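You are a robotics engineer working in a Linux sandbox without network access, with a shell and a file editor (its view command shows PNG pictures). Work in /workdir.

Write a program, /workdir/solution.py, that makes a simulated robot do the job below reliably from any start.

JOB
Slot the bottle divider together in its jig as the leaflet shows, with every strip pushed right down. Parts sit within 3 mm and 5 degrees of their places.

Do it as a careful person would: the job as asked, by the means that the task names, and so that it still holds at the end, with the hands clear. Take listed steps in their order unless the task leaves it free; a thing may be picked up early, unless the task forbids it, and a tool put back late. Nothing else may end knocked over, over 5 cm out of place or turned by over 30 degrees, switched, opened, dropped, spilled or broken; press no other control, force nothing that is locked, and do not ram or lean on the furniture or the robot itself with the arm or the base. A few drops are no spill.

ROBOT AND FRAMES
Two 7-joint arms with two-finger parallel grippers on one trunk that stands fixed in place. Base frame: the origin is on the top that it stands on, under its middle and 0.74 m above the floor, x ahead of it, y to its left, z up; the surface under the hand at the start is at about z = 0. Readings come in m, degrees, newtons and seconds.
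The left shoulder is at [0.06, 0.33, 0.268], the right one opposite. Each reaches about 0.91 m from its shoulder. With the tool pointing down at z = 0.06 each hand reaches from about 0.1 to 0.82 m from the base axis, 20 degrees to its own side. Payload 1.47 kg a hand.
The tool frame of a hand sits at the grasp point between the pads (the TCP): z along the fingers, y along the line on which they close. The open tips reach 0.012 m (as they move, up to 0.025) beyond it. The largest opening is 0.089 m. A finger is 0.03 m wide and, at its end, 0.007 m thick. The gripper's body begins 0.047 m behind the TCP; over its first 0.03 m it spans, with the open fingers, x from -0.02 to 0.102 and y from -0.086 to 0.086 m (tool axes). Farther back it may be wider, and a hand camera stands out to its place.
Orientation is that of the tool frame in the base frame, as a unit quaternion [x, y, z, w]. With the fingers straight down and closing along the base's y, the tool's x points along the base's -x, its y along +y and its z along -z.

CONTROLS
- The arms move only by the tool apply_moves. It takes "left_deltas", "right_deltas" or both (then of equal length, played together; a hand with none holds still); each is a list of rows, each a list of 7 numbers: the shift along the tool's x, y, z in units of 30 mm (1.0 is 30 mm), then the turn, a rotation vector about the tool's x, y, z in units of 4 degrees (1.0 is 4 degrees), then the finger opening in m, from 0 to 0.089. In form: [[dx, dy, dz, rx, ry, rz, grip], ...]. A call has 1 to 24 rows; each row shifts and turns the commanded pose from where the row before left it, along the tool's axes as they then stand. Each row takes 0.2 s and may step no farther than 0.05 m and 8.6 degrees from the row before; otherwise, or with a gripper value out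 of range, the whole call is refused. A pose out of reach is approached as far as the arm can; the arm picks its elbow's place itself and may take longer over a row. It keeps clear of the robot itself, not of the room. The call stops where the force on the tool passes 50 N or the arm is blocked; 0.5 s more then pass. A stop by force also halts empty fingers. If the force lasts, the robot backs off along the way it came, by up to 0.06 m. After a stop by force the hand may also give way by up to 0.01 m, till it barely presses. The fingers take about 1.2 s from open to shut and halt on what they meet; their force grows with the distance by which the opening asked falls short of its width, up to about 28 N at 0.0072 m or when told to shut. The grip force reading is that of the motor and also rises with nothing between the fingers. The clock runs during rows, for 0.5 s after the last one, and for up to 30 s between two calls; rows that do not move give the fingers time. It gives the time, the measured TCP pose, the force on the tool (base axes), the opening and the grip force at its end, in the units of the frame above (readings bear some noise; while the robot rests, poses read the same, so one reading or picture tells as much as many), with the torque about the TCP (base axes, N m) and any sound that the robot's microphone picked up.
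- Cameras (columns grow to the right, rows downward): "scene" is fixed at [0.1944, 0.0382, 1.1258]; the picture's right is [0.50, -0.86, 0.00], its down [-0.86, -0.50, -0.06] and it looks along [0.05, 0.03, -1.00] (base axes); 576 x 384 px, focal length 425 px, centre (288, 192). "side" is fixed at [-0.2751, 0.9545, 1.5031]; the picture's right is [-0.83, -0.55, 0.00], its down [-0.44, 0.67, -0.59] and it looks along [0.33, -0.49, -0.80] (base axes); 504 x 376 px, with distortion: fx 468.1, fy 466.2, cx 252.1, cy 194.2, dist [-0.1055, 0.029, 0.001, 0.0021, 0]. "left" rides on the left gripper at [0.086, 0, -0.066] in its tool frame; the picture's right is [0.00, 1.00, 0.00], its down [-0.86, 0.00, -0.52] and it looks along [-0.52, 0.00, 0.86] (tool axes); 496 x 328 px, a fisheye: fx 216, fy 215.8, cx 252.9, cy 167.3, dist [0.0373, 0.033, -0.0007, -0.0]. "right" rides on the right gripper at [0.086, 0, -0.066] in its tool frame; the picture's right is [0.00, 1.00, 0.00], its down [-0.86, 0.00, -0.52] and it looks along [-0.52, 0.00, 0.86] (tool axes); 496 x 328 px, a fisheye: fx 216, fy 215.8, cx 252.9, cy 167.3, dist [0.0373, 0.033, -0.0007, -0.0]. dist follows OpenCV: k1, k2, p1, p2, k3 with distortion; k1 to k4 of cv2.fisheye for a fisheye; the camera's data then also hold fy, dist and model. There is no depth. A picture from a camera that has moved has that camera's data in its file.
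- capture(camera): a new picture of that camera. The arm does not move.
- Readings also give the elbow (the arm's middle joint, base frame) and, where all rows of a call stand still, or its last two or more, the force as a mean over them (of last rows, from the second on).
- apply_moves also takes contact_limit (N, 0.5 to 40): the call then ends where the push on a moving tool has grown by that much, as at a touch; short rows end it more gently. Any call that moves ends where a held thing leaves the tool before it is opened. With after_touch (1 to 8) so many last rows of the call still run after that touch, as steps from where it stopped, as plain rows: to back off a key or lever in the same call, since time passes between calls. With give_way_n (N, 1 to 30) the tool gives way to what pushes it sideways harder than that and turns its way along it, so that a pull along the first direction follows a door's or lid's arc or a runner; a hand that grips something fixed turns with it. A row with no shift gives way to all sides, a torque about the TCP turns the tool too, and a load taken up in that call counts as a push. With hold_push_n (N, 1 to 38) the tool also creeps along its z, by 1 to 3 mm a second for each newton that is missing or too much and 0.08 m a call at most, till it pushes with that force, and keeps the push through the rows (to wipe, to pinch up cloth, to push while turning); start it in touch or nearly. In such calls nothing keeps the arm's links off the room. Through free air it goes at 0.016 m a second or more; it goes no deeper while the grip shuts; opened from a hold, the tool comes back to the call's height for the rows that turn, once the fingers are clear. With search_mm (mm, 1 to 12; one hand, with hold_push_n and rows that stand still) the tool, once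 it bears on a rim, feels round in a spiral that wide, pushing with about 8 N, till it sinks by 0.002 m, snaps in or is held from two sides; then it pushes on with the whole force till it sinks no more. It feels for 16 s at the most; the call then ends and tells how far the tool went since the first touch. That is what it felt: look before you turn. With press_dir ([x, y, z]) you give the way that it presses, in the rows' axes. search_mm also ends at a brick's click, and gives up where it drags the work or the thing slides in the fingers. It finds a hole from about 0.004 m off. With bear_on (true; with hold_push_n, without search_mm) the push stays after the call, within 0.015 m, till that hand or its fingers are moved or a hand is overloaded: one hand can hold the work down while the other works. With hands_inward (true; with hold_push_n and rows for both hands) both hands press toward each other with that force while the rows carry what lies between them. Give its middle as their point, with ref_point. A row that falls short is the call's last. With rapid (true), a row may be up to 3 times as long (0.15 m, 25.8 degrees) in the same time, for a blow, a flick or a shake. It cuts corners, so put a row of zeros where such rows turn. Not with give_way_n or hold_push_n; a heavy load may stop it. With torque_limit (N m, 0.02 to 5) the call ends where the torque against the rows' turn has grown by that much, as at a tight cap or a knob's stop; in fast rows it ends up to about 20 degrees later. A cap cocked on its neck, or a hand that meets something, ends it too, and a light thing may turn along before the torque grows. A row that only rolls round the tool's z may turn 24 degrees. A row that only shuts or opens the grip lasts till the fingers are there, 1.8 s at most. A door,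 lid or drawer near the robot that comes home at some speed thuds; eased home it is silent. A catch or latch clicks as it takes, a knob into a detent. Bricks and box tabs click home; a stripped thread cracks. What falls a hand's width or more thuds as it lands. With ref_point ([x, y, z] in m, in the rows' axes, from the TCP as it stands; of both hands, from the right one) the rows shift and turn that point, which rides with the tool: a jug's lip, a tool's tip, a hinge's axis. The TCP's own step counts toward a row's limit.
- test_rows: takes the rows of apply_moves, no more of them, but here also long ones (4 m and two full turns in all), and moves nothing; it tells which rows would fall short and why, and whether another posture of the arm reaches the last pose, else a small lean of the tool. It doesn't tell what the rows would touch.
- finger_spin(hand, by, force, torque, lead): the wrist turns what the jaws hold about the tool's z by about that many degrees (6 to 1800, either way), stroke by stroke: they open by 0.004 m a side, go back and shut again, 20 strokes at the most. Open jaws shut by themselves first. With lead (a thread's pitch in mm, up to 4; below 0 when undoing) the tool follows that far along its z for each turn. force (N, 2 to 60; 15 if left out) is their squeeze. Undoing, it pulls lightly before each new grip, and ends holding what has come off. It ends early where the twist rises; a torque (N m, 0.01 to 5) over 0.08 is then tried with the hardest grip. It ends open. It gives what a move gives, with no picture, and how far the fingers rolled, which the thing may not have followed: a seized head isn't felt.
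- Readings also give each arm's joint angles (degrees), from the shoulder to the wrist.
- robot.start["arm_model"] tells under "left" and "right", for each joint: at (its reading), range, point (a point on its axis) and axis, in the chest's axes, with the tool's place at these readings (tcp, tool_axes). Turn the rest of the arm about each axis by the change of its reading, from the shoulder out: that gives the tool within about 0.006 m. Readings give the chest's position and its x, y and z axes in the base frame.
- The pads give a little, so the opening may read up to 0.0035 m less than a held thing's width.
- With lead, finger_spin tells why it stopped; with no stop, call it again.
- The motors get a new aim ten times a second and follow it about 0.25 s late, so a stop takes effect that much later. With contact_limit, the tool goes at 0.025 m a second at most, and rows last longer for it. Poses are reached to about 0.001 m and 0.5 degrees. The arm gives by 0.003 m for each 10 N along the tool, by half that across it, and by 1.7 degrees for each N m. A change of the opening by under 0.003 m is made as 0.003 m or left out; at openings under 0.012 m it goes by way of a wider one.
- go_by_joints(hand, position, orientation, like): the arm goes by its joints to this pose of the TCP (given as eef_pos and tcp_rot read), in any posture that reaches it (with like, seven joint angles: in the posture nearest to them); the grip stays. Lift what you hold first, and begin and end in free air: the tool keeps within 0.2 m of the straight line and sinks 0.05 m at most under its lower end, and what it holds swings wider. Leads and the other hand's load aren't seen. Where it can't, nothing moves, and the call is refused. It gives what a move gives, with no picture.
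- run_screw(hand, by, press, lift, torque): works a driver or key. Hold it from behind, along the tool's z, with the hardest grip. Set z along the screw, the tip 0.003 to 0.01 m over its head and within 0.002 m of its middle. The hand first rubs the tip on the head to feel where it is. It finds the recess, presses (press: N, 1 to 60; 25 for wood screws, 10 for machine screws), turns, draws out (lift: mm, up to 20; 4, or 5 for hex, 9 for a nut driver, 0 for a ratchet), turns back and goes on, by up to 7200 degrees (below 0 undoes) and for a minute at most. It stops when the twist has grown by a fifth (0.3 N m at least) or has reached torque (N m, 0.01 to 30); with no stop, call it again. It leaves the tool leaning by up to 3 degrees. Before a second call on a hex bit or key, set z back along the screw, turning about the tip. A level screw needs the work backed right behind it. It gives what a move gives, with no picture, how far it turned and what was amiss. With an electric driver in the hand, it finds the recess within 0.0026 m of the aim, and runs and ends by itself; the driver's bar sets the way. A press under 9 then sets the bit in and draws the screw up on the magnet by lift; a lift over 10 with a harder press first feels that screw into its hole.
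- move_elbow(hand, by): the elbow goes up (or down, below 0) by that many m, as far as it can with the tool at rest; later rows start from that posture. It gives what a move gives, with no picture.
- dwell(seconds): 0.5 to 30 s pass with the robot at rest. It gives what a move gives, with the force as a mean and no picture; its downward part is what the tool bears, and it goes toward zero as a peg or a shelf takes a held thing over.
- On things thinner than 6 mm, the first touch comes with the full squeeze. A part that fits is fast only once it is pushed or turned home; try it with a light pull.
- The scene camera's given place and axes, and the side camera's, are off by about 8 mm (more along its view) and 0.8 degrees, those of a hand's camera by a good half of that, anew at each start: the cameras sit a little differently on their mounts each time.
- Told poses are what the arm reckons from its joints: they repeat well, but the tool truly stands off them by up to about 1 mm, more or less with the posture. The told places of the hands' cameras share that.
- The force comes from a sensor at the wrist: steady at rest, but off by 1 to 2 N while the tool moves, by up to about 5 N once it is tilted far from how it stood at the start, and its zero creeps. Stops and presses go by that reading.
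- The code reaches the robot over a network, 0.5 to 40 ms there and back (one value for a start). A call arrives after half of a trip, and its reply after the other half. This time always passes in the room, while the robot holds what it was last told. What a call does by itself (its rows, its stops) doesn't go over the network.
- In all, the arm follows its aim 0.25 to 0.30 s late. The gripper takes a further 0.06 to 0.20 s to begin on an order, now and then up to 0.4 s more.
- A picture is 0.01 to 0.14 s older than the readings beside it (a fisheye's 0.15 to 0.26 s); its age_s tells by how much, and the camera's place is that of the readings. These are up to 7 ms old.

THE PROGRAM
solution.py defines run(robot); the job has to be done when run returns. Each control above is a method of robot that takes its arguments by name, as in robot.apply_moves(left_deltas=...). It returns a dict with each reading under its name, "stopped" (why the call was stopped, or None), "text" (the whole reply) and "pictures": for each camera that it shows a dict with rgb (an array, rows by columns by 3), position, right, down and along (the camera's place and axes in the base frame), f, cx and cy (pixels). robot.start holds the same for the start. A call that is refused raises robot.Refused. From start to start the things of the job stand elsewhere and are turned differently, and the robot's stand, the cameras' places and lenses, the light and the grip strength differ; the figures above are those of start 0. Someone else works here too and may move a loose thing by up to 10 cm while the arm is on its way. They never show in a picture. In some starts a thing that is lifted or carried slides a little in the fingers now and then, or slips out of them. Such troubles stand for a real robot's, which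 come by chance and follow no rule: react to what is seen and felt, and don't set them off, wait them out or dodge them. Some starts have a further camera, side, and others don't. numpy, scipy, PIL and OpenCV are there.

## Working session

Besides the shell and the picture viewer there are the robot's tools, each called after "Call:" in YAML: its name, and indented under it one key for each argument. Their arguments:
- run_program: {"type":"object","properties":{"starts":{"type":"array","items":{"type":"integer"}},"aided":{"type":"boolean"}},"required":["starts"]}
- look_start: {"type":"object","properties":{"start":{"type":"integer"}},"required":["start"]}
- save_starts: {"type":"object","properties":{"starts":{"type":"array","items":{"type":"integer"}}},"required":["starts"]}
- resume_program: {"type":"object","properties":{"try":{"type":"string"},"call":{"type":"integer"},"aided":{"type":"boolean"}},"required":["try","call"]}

Start 0 reads:
time: 0.0
left_eef_pos: [0.3646, 0.2854, 0.3471]
left_tcp_rot: [0.0, 1.0, 0.0, 0.0]
left_contact_force: [0.0, 0.0, 0.0]
left_torque: [0.0, 0.0, 0.0]
left_opening: 0.0888
left_grip_force: 0.0
left_joint angles: [64.1, -44.9, -35.6, 125.8, -24.3, 93.0, -144.1]
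left_elbow: [0.0099, 0.5021, 0.506]
right_eef_pos: [0.3841, -0.0759, 0.3352]
right_tcp_rot: [0.0, 1.0, 0.0, 0.001]
right_contact_force: [0.0, 0.0, 0.0]
right_torque: [0.0, 0.0, 0.0]
right_opening: 0.0888
right_grip_force: 0.0
right_joint angles: [42.7, -13.2, -4.1, 113.2, -1.0, 79.8, -141.0]
right_elbow: [0.051, -0.3431, 0.5649]
chest position: [0.0001, 0.0, 0.268]
chest axes: [[1.0, 0.0004, 0.0], [-0.0004, 1.0, 0.0], [0.0, 0.0, 1.0]]
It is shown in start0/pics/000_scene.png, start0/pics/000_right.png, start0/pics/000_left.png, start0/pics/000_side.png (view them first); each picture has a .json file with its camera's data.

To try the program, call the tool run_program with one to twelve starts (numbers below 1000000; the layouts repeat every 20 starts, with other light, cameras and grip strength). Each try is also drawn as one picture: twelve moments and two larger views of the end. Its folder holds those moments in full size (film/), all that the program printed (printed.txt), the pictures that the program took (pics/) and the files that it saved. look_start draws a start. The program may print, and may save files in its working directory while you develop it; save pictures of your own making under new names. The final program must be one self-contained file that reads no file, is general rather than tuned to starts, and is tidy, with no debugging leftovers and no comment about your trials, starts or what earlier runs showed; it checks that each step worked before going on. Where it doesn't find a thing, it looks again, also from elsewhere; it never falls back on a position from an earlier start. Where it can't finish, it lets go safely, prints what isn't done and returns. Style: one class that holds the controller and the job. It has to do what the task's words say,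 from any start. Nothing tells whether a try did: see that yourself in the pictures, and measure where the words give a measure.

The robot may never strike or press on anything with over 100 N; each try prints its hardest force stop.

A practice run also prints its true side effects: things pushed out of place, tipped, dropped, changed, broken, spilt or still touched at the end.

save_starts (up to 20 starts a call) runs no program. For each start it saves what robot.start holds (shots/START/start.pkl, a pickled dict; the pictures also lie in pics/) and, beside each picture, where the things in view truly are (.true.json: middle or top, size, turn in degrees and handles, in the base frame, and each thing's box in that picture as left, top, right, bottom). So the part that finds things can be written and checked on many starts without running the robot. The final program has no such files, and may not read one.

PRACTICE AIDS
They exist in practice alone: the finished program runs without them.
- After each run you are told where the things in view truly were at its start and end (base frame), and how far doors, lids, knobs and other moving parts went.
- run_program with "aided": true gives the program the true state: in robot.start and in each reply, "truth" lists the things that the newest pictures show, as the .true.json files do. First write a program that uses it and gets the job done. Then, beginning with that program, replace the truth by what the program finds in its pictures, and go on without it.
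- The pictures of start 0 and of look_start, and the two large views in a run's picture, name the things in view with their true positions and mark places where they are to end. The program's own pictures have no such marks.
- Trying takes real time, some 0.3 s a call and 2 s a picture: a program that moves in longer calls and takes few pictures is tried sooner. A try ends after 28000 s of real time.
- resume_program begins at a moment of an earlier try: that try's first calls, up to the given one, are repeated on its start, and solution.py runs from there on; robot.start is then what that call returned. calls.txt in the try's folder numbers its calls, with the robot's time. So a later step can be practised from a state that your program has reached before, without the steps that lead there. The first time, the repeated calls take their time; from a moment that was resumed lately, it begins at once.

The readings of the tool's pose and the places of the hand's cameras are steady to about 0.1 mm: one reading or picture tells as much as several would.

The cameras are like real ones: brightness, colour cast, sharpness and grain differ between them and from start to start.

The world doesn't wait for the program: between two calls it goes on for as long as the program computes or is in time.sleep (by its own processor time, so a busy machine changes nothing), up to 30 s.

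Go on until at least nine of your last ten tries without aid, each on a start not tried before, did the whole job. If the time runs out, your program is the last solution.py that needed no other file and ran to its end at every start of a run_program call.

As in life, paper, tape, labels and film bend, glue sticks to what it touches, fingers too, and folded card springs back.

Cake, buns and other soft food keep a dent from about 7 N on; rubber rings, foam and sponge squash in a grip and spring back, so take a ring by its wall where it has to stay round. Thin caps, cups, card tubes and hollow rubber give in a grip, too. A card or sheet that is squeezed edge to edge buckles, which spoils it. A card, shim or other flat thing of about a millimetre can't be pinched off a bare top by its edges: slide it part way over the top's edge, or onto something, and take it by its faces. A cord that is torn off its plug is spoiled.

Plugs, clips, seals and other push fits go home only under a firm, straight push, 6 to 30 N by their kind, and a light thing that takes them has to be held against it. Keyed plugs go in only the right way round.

```bash
cd /workdir; ls -laR . | head -50; for f in start0/pics/*.json; do echo $f; cat $f; echo; done; nproc; free -g; python3 -c "import cv2,numpy,scipy;print(cv2.__version__,numpy.__version__,scipy.__version__)"
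```

```text
.:
total 16
drwxr-xr-x  4 agent agent 4096 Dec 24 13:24 .
drwxr-xr-x 22 root  root  4096 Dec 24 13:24 ..
drwxr-xr-x  2 agent agent 4096 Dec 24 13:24 pics
drwxr-xr-x  3 agent agent 4096 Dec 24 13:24 start0

./pics:
total 8
drwxr-xr-x 2 agent agent 4096 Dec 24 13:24 .
drwxr-xr-x 4 agent agent 4096 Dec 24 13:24 ..

./start0:
total 12
drwxr-xr-x 3 agent agent 4096 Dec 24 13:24 .
drwxr-xr-x 4 agent agent 4096 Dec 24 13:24 ..
drwxr-xr-x 2 agent agent 4096 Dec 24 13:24 pics

./start0/pics:
total 1096
drwxr-xr-x 2 agent agent   4096 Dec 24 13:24 .
drwxr-xr-x 3 agent agent   4096 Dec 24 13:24 ..
-rw-r--r-- 1 agent agent    266 Jan  1  1970 000_left.json
-rw-r--r-- 1 agent agent 244967 Jan  1  1970 000_left.png
-rw-r--r-- 1 agent agent    268 Jan  1  1970 000_right.json
-rw-r--r-- 1 agent agent 218321 Jan  1  1970 000_right.png
-rw-r--r-- 1 agent agent    197 Jan  1  1970 000_scene.json
-rw-r--r-- 1 agent agent 320583 Jan  1  1970 000_scene.png
-rw-r--r-- 1 agent agent    274 Jan  1  1970 000_side.json
-rw-r--r-- 1 agent agent 306232 Jan  1  1970 000_side.png
start0/pics/000_left.json
{"position": [0.2775, 0.2849, 0.4138], "right": [-0.001, 1.0, 0.001], "down": [0.8563, 0.0003, 0.5165], "along": [0.5165, 0.0014, -0.8563], "f": 216.0, "cx": 252.9, "cy": 167.3, "fy": 215.8, "dist": [0.0373, 0.033, -0.0007, -0.0], "model": "fisheye", "age_s": 0.225}
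start0/pics/000_right.json
{"position": [0.2982, -0.0768, 0.4011], "right": [-0.0001, 1.0, 0.0015], "down": [0.8548, -0.0007, 0.519], "along": [0.519, 0.0013, -0.8548], "f": 216.0, "cx": 252.9, "cy": 167.3, "fy": 215.8, "dist": [0.0373, 0.033, -0.0007, -0.0], "model": "fisheye", "age_s": 0.184}
start0/pics/000_scene.json
{"position": [0.1944, 0.0382, 1.1258], "right": [0.5023, -0.8647, 0.0], "down": [-0.863, -0.5013, -0.0624], "along": [0.0539, 0.0313, -0.9981], "f": 425.2, "cx": 288.0, "cy": 192.0, "age_s": 0.034}
start0/pics/000_side.json
{"position": [-0.2751, 0.9545, 1.5031], "right": [-0.8332, -0.5529, 0.0], "down": [-0.4448, 0.6703, -0.594], "along": [0.3284, -0.495, -0.8044], "f": 468.1, "cx": 252.1, "cy": 194.2, "fy": 466.2, "dist": [-0.1055, 0.029, 0.001, 0.0021, 0], "model": "radial", "age_s": 0.017}
2
               total        used        free      shared  buff/cache   available
Mem:               3           0           3           0           0           3
Swap:              0           0           0
4.12.0 2.3.5 1.16.1
```

View /workdir/start0/pics/000_scene.png

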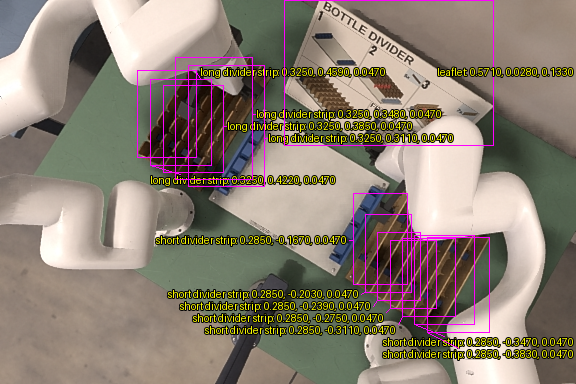

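View /workdir/start0/pics/000_right.png

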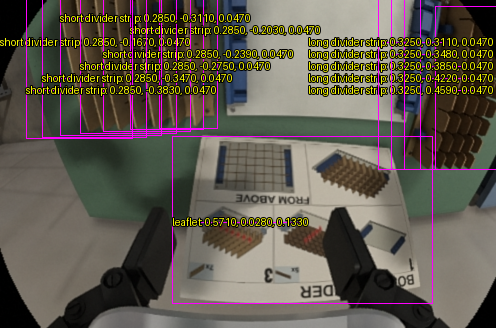

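View /workdir/start0/pics/000_left.png

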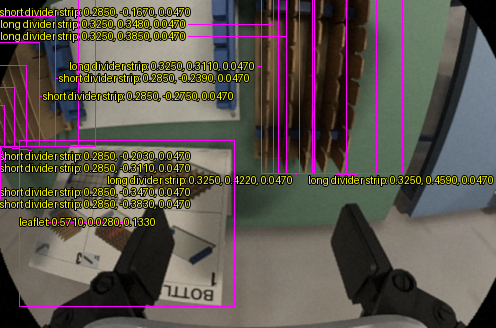

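View /workdir/start0/pics/000_side.png

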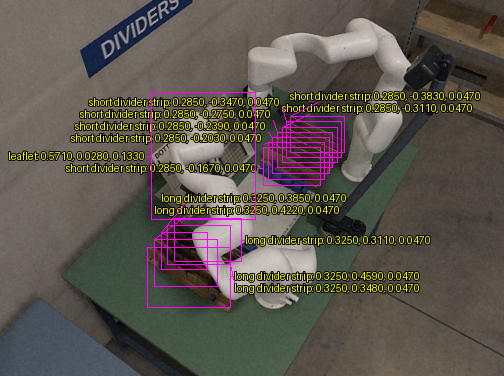

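Call:
save_starts:
  starts: [0,1,2,3,4,5,6,7,8,9,10,11,12,13,14,15,16,17,18,19]

```text
shots/0: start.pkl, pics/000_scene.true.json, pics/000_right.true.json, pics/000_left.true.json, pics/000_side.true.json
shots/1: start.pkl, pics/000_scene.true.json, pics/000_right.true.json, pics/000_left.true.json, pics/000_side.true.json
shots/2: start.pkl, pics/000_scene.true.json, pics/000_right.true.json, pics/000_left.true.json, pics/000_side.true.json
shots/3: start.pkl, pics/000_scene.true.json, pics/000_right.true.json, pics/000_left.true.json, pics/000_side.true.json
shots/4: start.pkl, pics/000_scene.true.json, pics/000_right.true.json, pics/000_left.true.json, pics/000_side.true.json
shots/5: start.pkl, pics/000_scene.true.json, pics/000_right.true.json, pics/000_left.true.json, pics/000_side.true.json
shots/6: start.pkl, pics/000_scene.true.json, pics/000_right.true.json, pics/000_left.true.json, pics/000_side.true.json
shots/7: start.pkl, pics/000_scene.true.json, pics/000_right.true.json, pics/000_left.true.json, pics/000_side.true.json
shots/8: start.pkl, pics/000_scene.true.json, pics/000_right.true.json, pics/000_left.true.json, pics/000_side.true.json
shots/9: start.pkl, pics/000_scene.true.json, pics/000_right.true.json, pics/000_left.true.json, pics/000_side.true.json
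shots/10: start.pkl, pics/000_scene.true.json, pics/000_right.true.json, pics/000_left.true.json, pics/000_side.true.json
shots/11: start.pkl, pics/000_scene.true.json, pics/000_right.true.json, pics/000_left.true.json, pics/000_side.true.json
shots/12: start.pkl, pics/000_scene.true.json, pics/000_right.true.json, pics/000_left.true.json, pics/000_side.true.json
shots/13: start.pkl, pics/000_scene.true.json, pics/000_right.true.json, pics/000_left.true.json, pics/000_side.true.json
shots/14: start.pkl, pics/000_scene.true.json, pics/000_right.true.json, pics/000_left.true.json, pics/000_side.true.json
shots/15: start.pkl, pics/000_scene.true.json, pics/000_right.true.json, pics/000_left.true.json, pics/000_side.true.json
shots/16: start.pkl, pics/000_scene.true.json, pics/000_right.true.json, pics/000_left.true.json, pics/000_side.true.json
shots/17: start.pkl, pics/000_scene.true.json, pics/000_right.true.json, pics/000_left.true.json, pics/000_side.true.json
shots/18: start.pkl, pics/000_scene.true.json, pics/000_right.true.json, pics/000_left.true.json, pics/000_side.true.json
shots/19: start.pkl, pics/000_scene.true.json, pics/000_right.true.json, pics/000_left.true.json, pics/000_side.true.json
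```

```bash
cd /workdir; ls shots/0 shots/0/pics shots/1/pics; cat shots/0/pics/000_scene.true.json; python3 -c "
import pickle
d=pickle.load(open('shots/0/start.pkl','rb'))
for k,v in d.items():
    if k=='pictures':
        for c,p in v.items(): print(c,{a:(b if a!='rgb' else b.shape) for a,b in p.items()})
    else: print(k,repr(v))
"
```

```text
shots/0:
pics
start.pkl

shots/0/pics:
000_left.json
000_left.png
000_left.true.json
000_right.json
000_right.png
000_right.true.json
000_scene.json
000_scene.png
000_scene.true.json
000_side.json
000_side.png
000_side.true.json

shots/1/pics:
000_left.json
000_left.png
000_left.true.json
000_right.json
000_right.png
000_right.true.json
000_scene.json
000_scene.png
000_scene.true.json
000_side.json
000_side.png
000_side.true.json
{"time_s": 0.0, "things": [{"name": "long divider strip", "centre": [0.325, 0.459, 0.047], "size": [0.35, 0.003, 0.07], "yaw": 0.0, "tilt": 0, "foot_top_z": [0.012, 0.082], "box": [137, 70, 196, 157]}, {"name": "long divider strip", "centre": [0.325, 0.422, 0.047], "size": [0.35, 0.003, 0.07], "yaw": 0.0, "tilt": 0, "foot_top_z": [0.012, 0.082], "box": [150, 79, 211, 165]}, {"name": "long divider strip", "centre": [0.325, 0.385, 0.047], "size": [0.35, 0.003, 0.07], "yaw": 0.0, "tilt": 0, "foot_top_z": [0.012, 0.082], "box": [163, 85, 223, 172]}, {"name": "long divider strip", "centre": [0.325, 0.348, 0.047], "size": [0.35, 0.003, 0.07], "yaw": 0.0, "tilt": 0, "foot_top_z": [0.012, 0.082], "box": [175, 57, 252, 179]}, {"name": "long divider strip", "centre": [0.325, 0.311, 0.047], "size": [0.35, 0.003, 0.07], "yaw": 0.0, "tilt": 0, "foot_top_z": [0.012, 0.082], "box": [188, 65, 264, 186]}, {"name": "short divider strip", "centre": [0.285, -0.167, 0.047], "size": [0.26, 0.003, 0.07], "yaw": 0.0, "tilt":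 0, "foot_top_z": [0.012, 0.082], "box": [353, 193, 407, 284]}, {"name": "short divider strip", "centre": [0.285, -0.203, 0.047], "size": [0.26, 0.003, 0.07], "yaw": 0.0, "tilt": 0, "foot_top_z": [0.012, 0.082], "box": [365, 214, 411, 292]}, {"name": "short divider strip", "centre": [0.285, -0.239, 0.047], "size": [0.26, 0.003, 0.07], "yaw": 0.0, "tilt": 0, "foot_top_z": [0.012, 0.082], "box": [377, 232, 420, 300]}, {"name": "short divider strip", "centre": [0.285, -0.275, 0.047], "size": [0.26, 0.003, 0.07], "yaw": 0.0, "tilt": 0, "foot_top_z": [0.012, 0.082], "box": [390, 240, 436, 308]}, {"name": "short divider strip", "centre": [0.285, -0.311, 0.047], "size": [0.26, 0.003, 0.07], "yaw": 0.0, "tilt": 0, "foot_top_z": [0.012, 0.082], "box": [402, 238, 455, 316]}, {"name": "short divider strip", "centre": [0.285, -0.347, 0.047], "size": [0.26, 0.003, 0.07], "yaw": 0.0, "tilt": 0, "foot_top_z": [0.012, 0.082], "box": [414, 235, 474, 324]}, {"name": "short divider strip", "centre": [0.285, -0.383, 0.047], "size": [0.26, 0.003, 0.07], "yaw": 0.0, "tilt": 0, "foot_top_z": [0.012, 0.082], "box": [427, 237, 489, 332]}, {"name": "leaflet", "centre": [0.571, 0.028, 0.133], "size": [0.42, 0.193, 0.265], "yaw": -93.0, "tilt": 0, "foot_top_z": [0.0, 0.265], "box": [284, 0, 493, 145]}]}stopped None
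text 'time: 0.0\nleft_eef_pos: [0.3646, 0.2854, 0.3471]\nleft_tcp_rot: [0.0, 1.0, 0.0, 0.0]\nleft_contact_force: [0.0, 0.0, 0.0]\nleft_torque: [0.0, 0.0, 0.0]\nleft_opening: 0.0888\nleft_grip_force: 0.0\nleft_joint angles: [64.1, -44.9, -35.6, 125.8, -24.3, 93.0, -144.1]\nleft_elbow: [0.0099, 0.5021, 0.506]\nright_eef_pos: [0.3841, -0.0759, 0.3352]\nright_tcp_rot: [0.0, 1.0, 0.0, 0.001]\nright_contact_force: [0.0, 0.0, 0.0]\nright_torque: [0.0, 0.0, 0.0]\nright_opening: 0.0888\nright_grip_force: 0.0\nright_joint angles: [42.7, -13.2, -4.1, 113.2, -1.0, 79.8, -141.0]\nright_elbow: [0.051, -0.3431, 0.5649]\nchest position: [0.0001, 0.0, 0.268]\nchest axes: [[1.0, 0.0004, 0.0], [-0.0004, 1.0, 0.0], [0.0, 0.0, 1.0]]'
time 0.0
left_eef_pos [0.3646, 0.2854, 0.3471]
left_tcp_rot [0.0, 1.0, 0.0, 0.0]
left_contact_force [0.0, 0.0, 0.0]
left_torque [0.0, 0.0, 0.0]
left_opening 0.0888
left_grip_force 0.0
left_joint angles [64.1, -44.9, -35.6, 125.8, -24.3, 93.0, -144.1]
left_elbow [0.0099, 0.5021, 0.506]
right_eef_pos [0.3841, -0.0759, 0.3352]
right_tcp_rot [0.0, 1.0, 0.0, 0.001]
right_contact_force [0.0, 0.0, 0.0]
right_torque [0.0, 0.0, 0.0]
right_opening 0.0888
right_grip_force 0.0
right_joint angles [42.7, -13.2, -4.1, 113.2, -1.0, 79.8, -141.0]
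right_elbow [0.051, -0.3431, 0.5649]
chest position [0.0001, 0.0, 0.268]
chest axes [[1.0, 0.0004, 0.0], [-0.0004, 1.0, 0.0], [0.0, 0.0, 1.0]]
scene {'position': array([0.1944, 0.0382, 1.1258]), 'right': array([ 0.5023, -0.8647,  0.    ]), 'down': array([-0.863 , -0.5013, -0.0624]), 'along': array([ 0.0539,  0.0313, -0.9981]), 'f': 425.2, 'cx': 288.0, 'cy': 192.0, 'age_s': 0.034, 'rgb': (384, 576, 3)}
right {'position': array([ 0.2982, -0.0768,  0.4011]), 'right': array([-1.0e-04,  1.0e+00,  1.5e-03]), 'down': array([ 8.548e-01, -7.000e-04,  5.190e-01]), 'along': array([ 0.519 ,  0.0013, -0.8548]), 'f': 216.0, 'cx': 252.9, 'cy': 167.3, 'fy': 215.8, 'dist': array([ 0.0373,  0.033 , -0.0007, -0.    ]), 'model': 'fisheye', 'age_s': 0.184, 'rgb': (328, 496, 3)}
left {'position': array([0.2775, 0.2849, 0.4138]), 'right': array([-0.001,  1.   ,  0.001]), 'down': array([8.563e-01, 3.000e-04, 5.165e-01]), 'along': array([ 0.5165,  0.0014, -0.8563]), 'f': 216.0, 'cx': 252.9, 'cy': 167.3, 'fy': 215.8, 'dist': array([ 0.0373,  0.033 , -0.0007, -0.    ]), 'model': 'fisheye', 'age_s': 0.225, 'rgb': (328, 496, 3)}
side {'position': array([-0.2751,  0.9545,  1.5031]), 'right': array([-0.8332, -0.5529,  0.    ]), 'down': array([-0.4448,  0.6703, -0.594 ]), 'along': array([ 0.3284, -0.495 , -0.8044]), 'f': 468.1, 'cx': 252.1, 'cy': 194.2, 'fy': 466.2, 'dist': array([-0.1055,  0.029 ,  0.001 ,  0.0021,  0.    ]), 'model': 'radial', 'age_s': 0.017, 'rgb': (376, 504, 3)}
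arm_model {'left': {'at': [64.08, -44.92, -35.57, 125.75, -24.26, 93.02, -144.11], 'range': [[-175.0, 175.0], [-116.0, 118.0], [-175.0, 175.0], [-3.0, 181.0], [-175.0, 175.0], [-95.0, 178.0], [-175.0, 175.0]], 'point': [[0.06, 0.33, 0.0], [0.06, 0.33, 0.0], [-0.0304, 0.5161, 0.2075], [0.0103, 0.5022, 0.2377], [0.3031, 0.3298, 0.3261], [0.3031, 0.3298, 0.3261], [0.3646, 0.2853, 0.2291]], 'axis': [[0.0, 0.0, -1.0], [0.8994, 0.4371, 0.0], [0.3086, -0.635, -0.7081], [0.5515, 0.726, -0.4107], [-0.8092, 0.5851, -0.0523], [0.586, 0.8103, -0.0004], [0.0005, 0.0001, 1.0]], 'slides': [False, False, False, False, False, False, False], 'tcp': [0.3646, 0.2853, 0.0793], 'tool_axes': [[-1.0, -0.0004, 0.0005], [-0.0004, 1.0, -0.0001], [-0.0005, -0.0001, -1.0]]}, 'right': {'at': [42.75, -13.18, -4.07, 113.21, -1.03, 79.83, -141.02], 'range': [[-175.0, 175.0], [-116.0, 118.0], [-175.0, 175.0], [-3.0, 181.0], [-175.0, 175.0], [-95.0, 178.0], [-175.0, 175.0]], 'point': [[0.06, -0.33, 0.0], [0.06, -0.33, 0.0], [0.0109, -0.3754, 0.2853], [0.0509, -0.3435, 0.2973], [0.3245, -0.124, 0.3138], [0.3245, -0.124, 0.3138], [0.3838, -0.0762, 0.2169]], 'axis': [[0.0, 0.0, 1.0], [-0.6788, 0.7344, 0.0], [-0.1675, -0.1548, 0.9736], [-0.6263, 0.7794, 0.0162], [0.7658, 0.6189, -0.1746], [-0.6288, 0.7776, -0.0015], [0.0024, 0.0001, -1.0]], 'slides': [False, False, False, False, False, False, False], 'tcp': [0.3842, -0.0762, 0.0671], 'tool_axes': [[-1.0, 0.0004, -0.0024], [0.0004, 1.0, 0.0001], [0.0024, 0.0001, -1.0]]}}
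```

```bash
cd /workdir; mkdir -p my; cat > my/mont.py <<'E'
import sys,cv2,numpy as np
def mont(files,out,cols=2,scale=1.0):
    ims=[cv2.imread(f) if isinstance(f,str) else f for f in files]
    ims=[cv2.resize(i,None,fx=scale,fy=scale,interpolation=cv2.INTER_CUBIC if scale>1 else cv2.INTER_AREA) for i in ims]
    h=max(i.shape[0] for i in ims);w=max(i.shape[1] for i in ims)
    rows=(len(ims)+cols-1)//cols
    M=np.zeros((rows*h,cols*w,3),np.uint8)
    for k,i in enumerate(ims):
        M[k//cols*h:k//cols*h+i.shape[0],k%cols*w:k%cols*w+i.shape[1]]=i
    cv2.imwrite(out,M)
if __name__=='__main__':
    mont(sys.argv[4:],sys.argv[1],int(sys.argv[2]),float(sys.argv[3]))
E
python3 my/mont.py my/a.png 1 2.5 shots/0/pics/000_scene.png
python3 my/mont.py my/b.png 1 3 shots/0/pics/000_right.png
python3 my/mont.py my/c.png 4 0.75 $(for i in $(seq 0 19); do echo shots/$i/pics/000_scene.png; done)
python3 - <<'E'
import json,glob,pickle
for s in range(20):
    th={}
    allt=[]
    for f in glob.glob(f'shots/{s}/pics/*.true.json'):
        for t in json.load(open(f))['things']:
            k=(t['name'],tuple(t['centre']))
            if k not in th: th[k]=t
    d=pickle.load(open(f'shots/{s}/start.pkl','rb'))
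    print(s,list(d['pictures']),d['left_eef_pos'],d['right_eef_pos'],d['chest position'])
    for n in sorted(set(k[0] for k in th)):
        L=[t for k,t in th.items() if k[0]==n]
        L.sort(key=lambda t:t['centre'][1])
        print('   ',n,len(L),L[0]['centre'],L[-1]['centre'],L[0]['size'],[t['yaw'] for t in L])
E
```

```text
0 ['scene', 'right', 'left', 'side'] [0.3646, 0.2854, 0.3471] [0.3841, -0.0759, 0.3352] [0.0001, 0.0, 0.268]
    leaflet 1 [0.571, 0.028, 0.133] [0.571, 0.028, 0.133] [0.42, 0.193, 0.265] [-93.0]
    long divider strip 5 [0.325, 0.311, 0.047] [0.325, 0.459, 0.047] [0.35, 0.003, 0.07] [0.0, 0.0, 0.0, 0.0, 0.0]
    short divider strip 7 [0.285, -0.383, 0.047] [0.285, -0.167, 0.047] [0.26, 0.003, 0.07] [0.0, 0.0, 0.0, 0.0, 0.0, 0.0, 0.0]
1 ['scene', 'right', 'left', 'side'] [0.3801, 0.0943, 0.3257] [0.4, -0.2319, 0.3151] [-0.0001, -0.0002, 0.2681]
    leaflet 1 [0.599, -0.106, 0.133] [0.599, -0.106, 0.133] [0.42, 0.193, 0.265] [-88.0]
    long divider strip 5 [0.375, 0.211, 0.047] [0.375, 0.359, 0.047] [0.35, 0.003, 0.07] [0.0, 0.0, 0.0, 0.0, 0.0]
    short divider strip 7 [0.335, -0.483, 0.047] [0.335, -0.267, 0.047] [0.26, 0.003, 0.07] [0.0, 0.0, 0.0, 0.0, 0.0, 0.0, 0.0]
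2 ['scene', 'right', 'left', 'side'] [0.3898, 0.0379, 0.3184] [0.399, -0.2347, 0.3157] [-0.0, 0.0001, 0.2679]
    leaflet 1 [0.614, -0.188, 0.133] [0.614, -0.188, 0.133] [0.42, 0.193, 0.265] [-93.0]
    long divider strip 5 [0.375, 0.161, 0.047] [0.375, 0.309, 0.047] [0.35, 0.003, 0.07] [0.0, 0.0, 0.0, 0.0, 0.0]
    short divider strip 7 [0.335, -0.533, 0.047] [0.335, -0.317, 0.047] [0.26, 0.003, 0.07] [0.0, 0.0, 0.0, 0.0, 0.0, 0.0, 0.0]
3 ['scene', 'right', 'left', 'side'] [0.3732, 0.1189, 0.3213] [0.3998, -0.233, 0.3296] [-0.0001, 0.0003, 0.2681]
    leaflet 1 [0.586, -0.046, 0.133] [0.586, -0.046, 0.133] [0.42, 0.193, 0.265] [-95.0]
    long divider strip 5 [0.325, 0.211, 0.047] [0.325, 0.359, 0.047] [0.35, 0.003, 0.07] [0.0, 0.0, 0.0, 0.0, 0.0]
    short divider strip 7 [0.285, -0.483, 0.047] [0.285, -0.267, 0.047] [0.26, 0.003, 0.07] [0.0, 0.0, 0.0, 0.0, 0.0, 0.0, 0.0]
4 ['scene', 'right', 'left', 'side'] [0.4467, 0.1206, 0.2854] [0.4018, -0.2295, 0.3074] [0.0001, 0.0, 0.2679]
    leaflet 1 [0.626, -0.039, 0.133] [0.626, -0.039, 0.133] [0.42, 0.193, 0.265] [-100.0]
    long divider strip 5 [0.375, 0.211, 0.047] [0.375, 0.359, 0.047] [0.35, 0.003, 0.07] [0.0, 0.0, 0.0, 0.0, 0.0]
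    short divider strip 7 [0.335, -0.483, 0.047] [0.335, -0.267, 0.047] [0.26, 0.003, 0.07] [0.0, 0.0, 0.0, 0.0, 0.0, 0.0, 0.0]
5 ['scene', 'right', 'left', 'side'] [0.3666, 0.1377, 0.3548] [0.4177, -0.1995, 0.2666] [-0.0001, -0.0001, 0.2681]
    leaflet 1 [0.592, -0.167, 0.133] [0.592, -0.167, 0.133] [0.42, 0.193, 0.265] [-89.0]
    long divider strip 5 [0.375, 0.211, 0.047] [0.375, 0.359, 0.047] [0.35, 0.003, 0.07] [0.0, 0.0, 0.0, 0.0, 0.0]
    short divider strip 7 [0.335, -0.483, 0.047] [0.335, -0.267, 0.047] [0.26, 0.003, 0.07] [0.0, 0.0, 0.0, 0.0, 0.0, 0.0, 0.0]
6 ['scene', 'right', 'left', 'side'] [0.3589, 0.155, 0.3325] [0.4487, -0.1137, 0.2774] [0.0001, -0.0001, 0.2678]
    leaflet 1 [0.589, -0.103, 0.133] [0.589, -0.103, 0.133] [0.42, 0.193, 0.265] [-88.0]
    long divider strip 5 [0.325, 0.261, 0.047] [0.325, 0.409, 0.047] [0.35, 0.003, 0.07] [0.0, 0.0, 0.0, 0.0, 0.0]
    short divider strip 7 [0.285, -0.433, 0.047] [0.285, -0.217, 0.047] [0.26, 0.003, 0.07] [0.0, 0.0, 0.0, 0.0, 0.0, 0.0, 0.0]
7 ['scene', 'right', 'left', 'side'] [0.3807, 0.091, 0.3573] [0.3912, -0.2463, 0.3185] [0.0, -0.0001, 0.268]
    leaflet 1 [0.542, -0.122, 0.133] [0.542, -0.122, 0.133] [0.42, 0.193, 0.265] [-90.0]
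    long divider strip 5 [0.325, 0.161, 0.047] [0.325, 0.309, 0.047] [0.35, 0.003, 0.07] [0.0, 0.0, 0.0, 0.0, 0.0]
    short divider strip 7 [0.285, -0.533, 0.047] [0.285, -0.317, 0.047] [0.26, 0.003, 0.07] [0.0, 0.0, 0.0, 0.0, 0.0, 0.0, 0.0]
8 ['scene', 'right', 'left', 'side'] [0.3808, 0.0891, 0.3349] [0.4046, -0.2238, 0.3288] [-0.0, 0.0001, 0.268]
    leaflet 1 [0.636, -0.165, 0.133] [0.636, -0.165, 0.133] [0.42, 0.193, 0.265] [-92.0]
    long divider strip 5 [0.375, 0.211, 0.047] [0.375, 0.359, 0.047] [0.35, 0.003, 0.07] [0.0, 0.0, 0.0, 0.0, 0.0]
    short divider strip 7 [0.335, -0.483, 0.047] [0.335, -0.267, 0.047] [0.26, 0.003, 0.07] [0.0, 0.0, 0.0, 0.0, 0.0, 0.0, 0.0]
9 ['scene', 'right', 'left', 'side'] [0.3776, 0.103, 0.335] [0.4167, -0.2016, 0.2883] [-0.0002, -0.0003, 0.268]
    leaflet 1 [0.61, -0.122, 0.133] [0.61, -0.122, 0.133] [0.42, 0.193, 0.265] [-84.0]
    long divider strip 5 [0.375, 0.211, 0.047] [0.375, 0.359, 0.047] [0.35, 0.003, 0.07] [0.0, 0.0, 0.0, 0.0, 0.0]
    short divider strip 7 [0.335, -0.483, 0.047] [0.335, -0.267, 0.047] [0.26, 0.003, 0.07] [0.0, 0.0, 0.0, 0.0, 0.0, 0.0, 0.0]
10 ['scene', 'right', 'left', 'side'] [0.4313, 0.1676, 0.2651] [0.4092, -0.2169, 0.2873] [-0.0002, 0.0001, 0.2678]
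    leaflet 1 [0.633, -0.047, 0.133] [0.633, -0.047, 0.133] [0.42, 0.193, 0.265] [-82.0]
    long divider strip 5 [0.375, 0.211, 0.047] [0.375, 0.359, 0.047] [0.35, 0.003, 0.07] [0.0, 0.0, 0.0, 0.0, 0.0]
    short divider strip 7 [0.335, -0.483, 0.047] [0.335, -0.267, 0.047] [0.26, 0.003, 0.07] [0.0, 0.0, 0.0, 0.0, 0.0, 0.0, 0.0]
11 ['scene', 'right', 'left', 'side'] [0.4899, 0.1091, 0.2628] [0.3918, -0.246, 0.2934] [-0.0, -0.0, 0.2679]
    leaflet 1 [0.604, -0.21, 0.133] [0.604, -0.21, 0.133] [0.42, 0.193, 0.265] [-91.0]
    long divider strip 5 [0.375, 0.161, 0.047] [0.38, 0.309, 0.047] [0.35, 0.003, 0.07] [0.0, 0.0, 0.0, 0.0, 0.0]
    short divider strip 7 [0.335, -0.533, 0.047] [0.335, -0.317, 0.047] [0.26, 0.003, 0.07] [0.0, 0.0, 0.0, 0.0, 0.0, 0.0, 0.0]
12 ['scene', 'right', 'left', 'side'] [0.3778, 0.1035, 0.3099] [0.3442, -0.1857, 0.3399] [0.0, 0.0002, 0.2681]
    leaflet 1 [0.561, -0.09, 0.133] [0.561, -0.09, 0.133] [0.42, 0.193, 0.265] [-83.0]
    long divider strip 5 [0.325, 0.211, 0.047] [0.325, 0.359, 0.047] [0.35, 0.003, 0.07] [0.0, 0.0, 0.0, 0.0, 0.0]
    short divider strip 7 [0.285, -0.483, 0.047] [0.285, -0.267, 0.047] [0.26, 0.003, 0.07] [0.0, 0.0, 0.0, 0.0, 0.0, 0.0, 0.0]
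13 ['scene', 'right', 'left', 'side'] [0.3789, 0.0995, 0.2992] [0.3519, -0.171, 0.3382] [0.0002, -0.0001, 0.268]
    leaflet 1 [0.624, -0.039, 0.133] [0.624, -0.039, 0.133] [0.42, 0.193, 0.265] [-89.0]
    long divider strip 5 [0.375, 0.211, 0.047] [0.375, 0.359, 0.047] [0.35, 0.003, 0.07] [0.0, 0.0, 0.0, 0.0, 0.0]
    short divider strip 7 [0.335, -0.483, 0.047] [0.335, -0.267, 0.047] [0.26, 0.003, 0.07] [0.0, 0.0, 0.0, 0.0, 0.0, 0.0, 0.0]
14 ['scene', 'right', 'left', 'side'] [0.3675, 0.1353, 0.3544] [0.3953, -0.24, 0.3267] [-0.0001, -0.0, 0.2679]
    leaflet 1 [0.615, -0.075, 0.133] [0.615, -0.075, 0.133] [0.42, 0.193, 0.265] [-83.0]
    long divider strip 5 [0.375, 0.211, 0.047] [0.375, 0.359, 0.047] [0.35, 0.003, 0.07] [0.0, 0.0, 0.0, 0.0, 0.0]
    short divider strip 7 [0.335, -0.483, 0.047] [0.335, -0.267, 0.047] [0.26, 0.003, 0.07] [0.0, 0.0, 0.0, 0.0, 0.0, 0.0, 0.0]
15 ['scene', 'right', 'left', 'side'] [0.4338, 0.1613, 0.2635] [0.3514, -0.1726, 0.3637] [0.0, -0.0001, 0.2679]
    leaflet 1 [0.555, -0.108, 0.133] [0.555, -0.108, 0.133] [0.42, 0.193, 0.265] [-85.0]
    long divider strip 5 [0.325, 0.211, 0.047] [0.325, 0.359, 0.047] [0.35, 0.003, 0.07] [0.0, 0.0, 0.0, 0.0, 0.0]
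    short divider strip 7 [0.285, -0.483, 0.047] [0.285, -0.267, 0.047] [0.26, 0.003, 0.07] [0.0, 0.0, 0.0, 0.0, 0.0, 0.0, 0.0]
16 ['scene', 'right', 'left', 'side'] [0.4285, 0.1751, 0.2756] [0.3983, -0.2361, 0.3229] [0.0001, 0.0, 0.2681]
    leaflet 1 [0.604, -0.059, 0.133] [0.604, -0.059, 0.133] [0.42, 0.193, 0.265] [-88.0]
    long divider strip 5 [0.375, 0.211, 0.047] [0.375, 0.359, 0.047] [0.35, 0.003, 0.07] [0.0, 0.0, 0.0, 0.0, 0.0]
    short divider strip 7 [0.335, -0.483, 0.047] [0.335, -0.267, 0.047] [0.26, 0.003, 0.07] [0.0, 0.0, 0.0, 0.0, 0.0, 0.0, 0.0]
17 ['scene', 'right', 'left', 'side'] [0.4924, 0.3052, 0.2582] [0.3671, -0.137, 0.3072] [-0.0002, -0.0, 0.268]
    leaflet 1 [0.632, -0.008, 0.133] [0.632, -0.008, 0.133] [0.42, 0.193, 0.265] [-85.0]
    long divider strip 5 [0.375, 0.261, 0.047] [0.375, 0.409, 0.047] [0.35, 0.003, 0.07] [0.0, 0.0, 0.0, 0.0, 0.0]
    short divider strip 7 [0.335, -0.433, 0.047] [0.335, -0.217, 0.047] [0.26, 0.003, 0.07] [0.0, 0.0, 0.0, 0.0, 0.0, 0.0, 0.0]
18 ['scene', 'right', 'left', 'side'] [0.36, 0.1536, 0.3425] [0.4455, -0.1247, 0.2776] [-0.0001, 0.0002, 0.268]
    leaflet 1 [0.536, -0.061, 0.133] [0.536, -0.061, 0.133] [0.42, 0.193, 0.265] [-90.0]
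    long divider strip 5 [0.325, 0.261, 0.047] [0.325, 0.409, 0.047] [0.35, 0.003, 0.07] [0.0, 0.0, 0.0, 0.0, 0.0]
    short divider strip 7 [0.285, -0.433, 0.047] [0.285, -0.217, 0.047] [0.26, 0.003, 0.07] [0.0, 0.0, 0.0, 0.0, 0.0, 0.0, 0.0]
19 ['scene', 'right', 'left', 'side'] [0.3807, 0.0891, 0.3479] [0.3351, -0.2028, 0.3512] [0.0001, 0.0, 0.2681]
    leaflet 1 [0.621, -0.171, 0.133] [0.621, -0.171, 0.133] [0.42, 0.193, 0.265] [-94.0]
    long divider strip 5 [0.375, 0.161, 0.047] [0.375, 0.309, 0.047] [0.35, 0.003, 0.07] [0.0, 0.0, 0.0, 0.0, 0.0]
    short divider strip 7 [0.335, -0.533, 0.047] [0.335, -0.317, 0.047] [0.26, 0.003, 0.07] [0.0, 0.0, 0.0, 0.0, 0.0, 0.0, 0.0]
```

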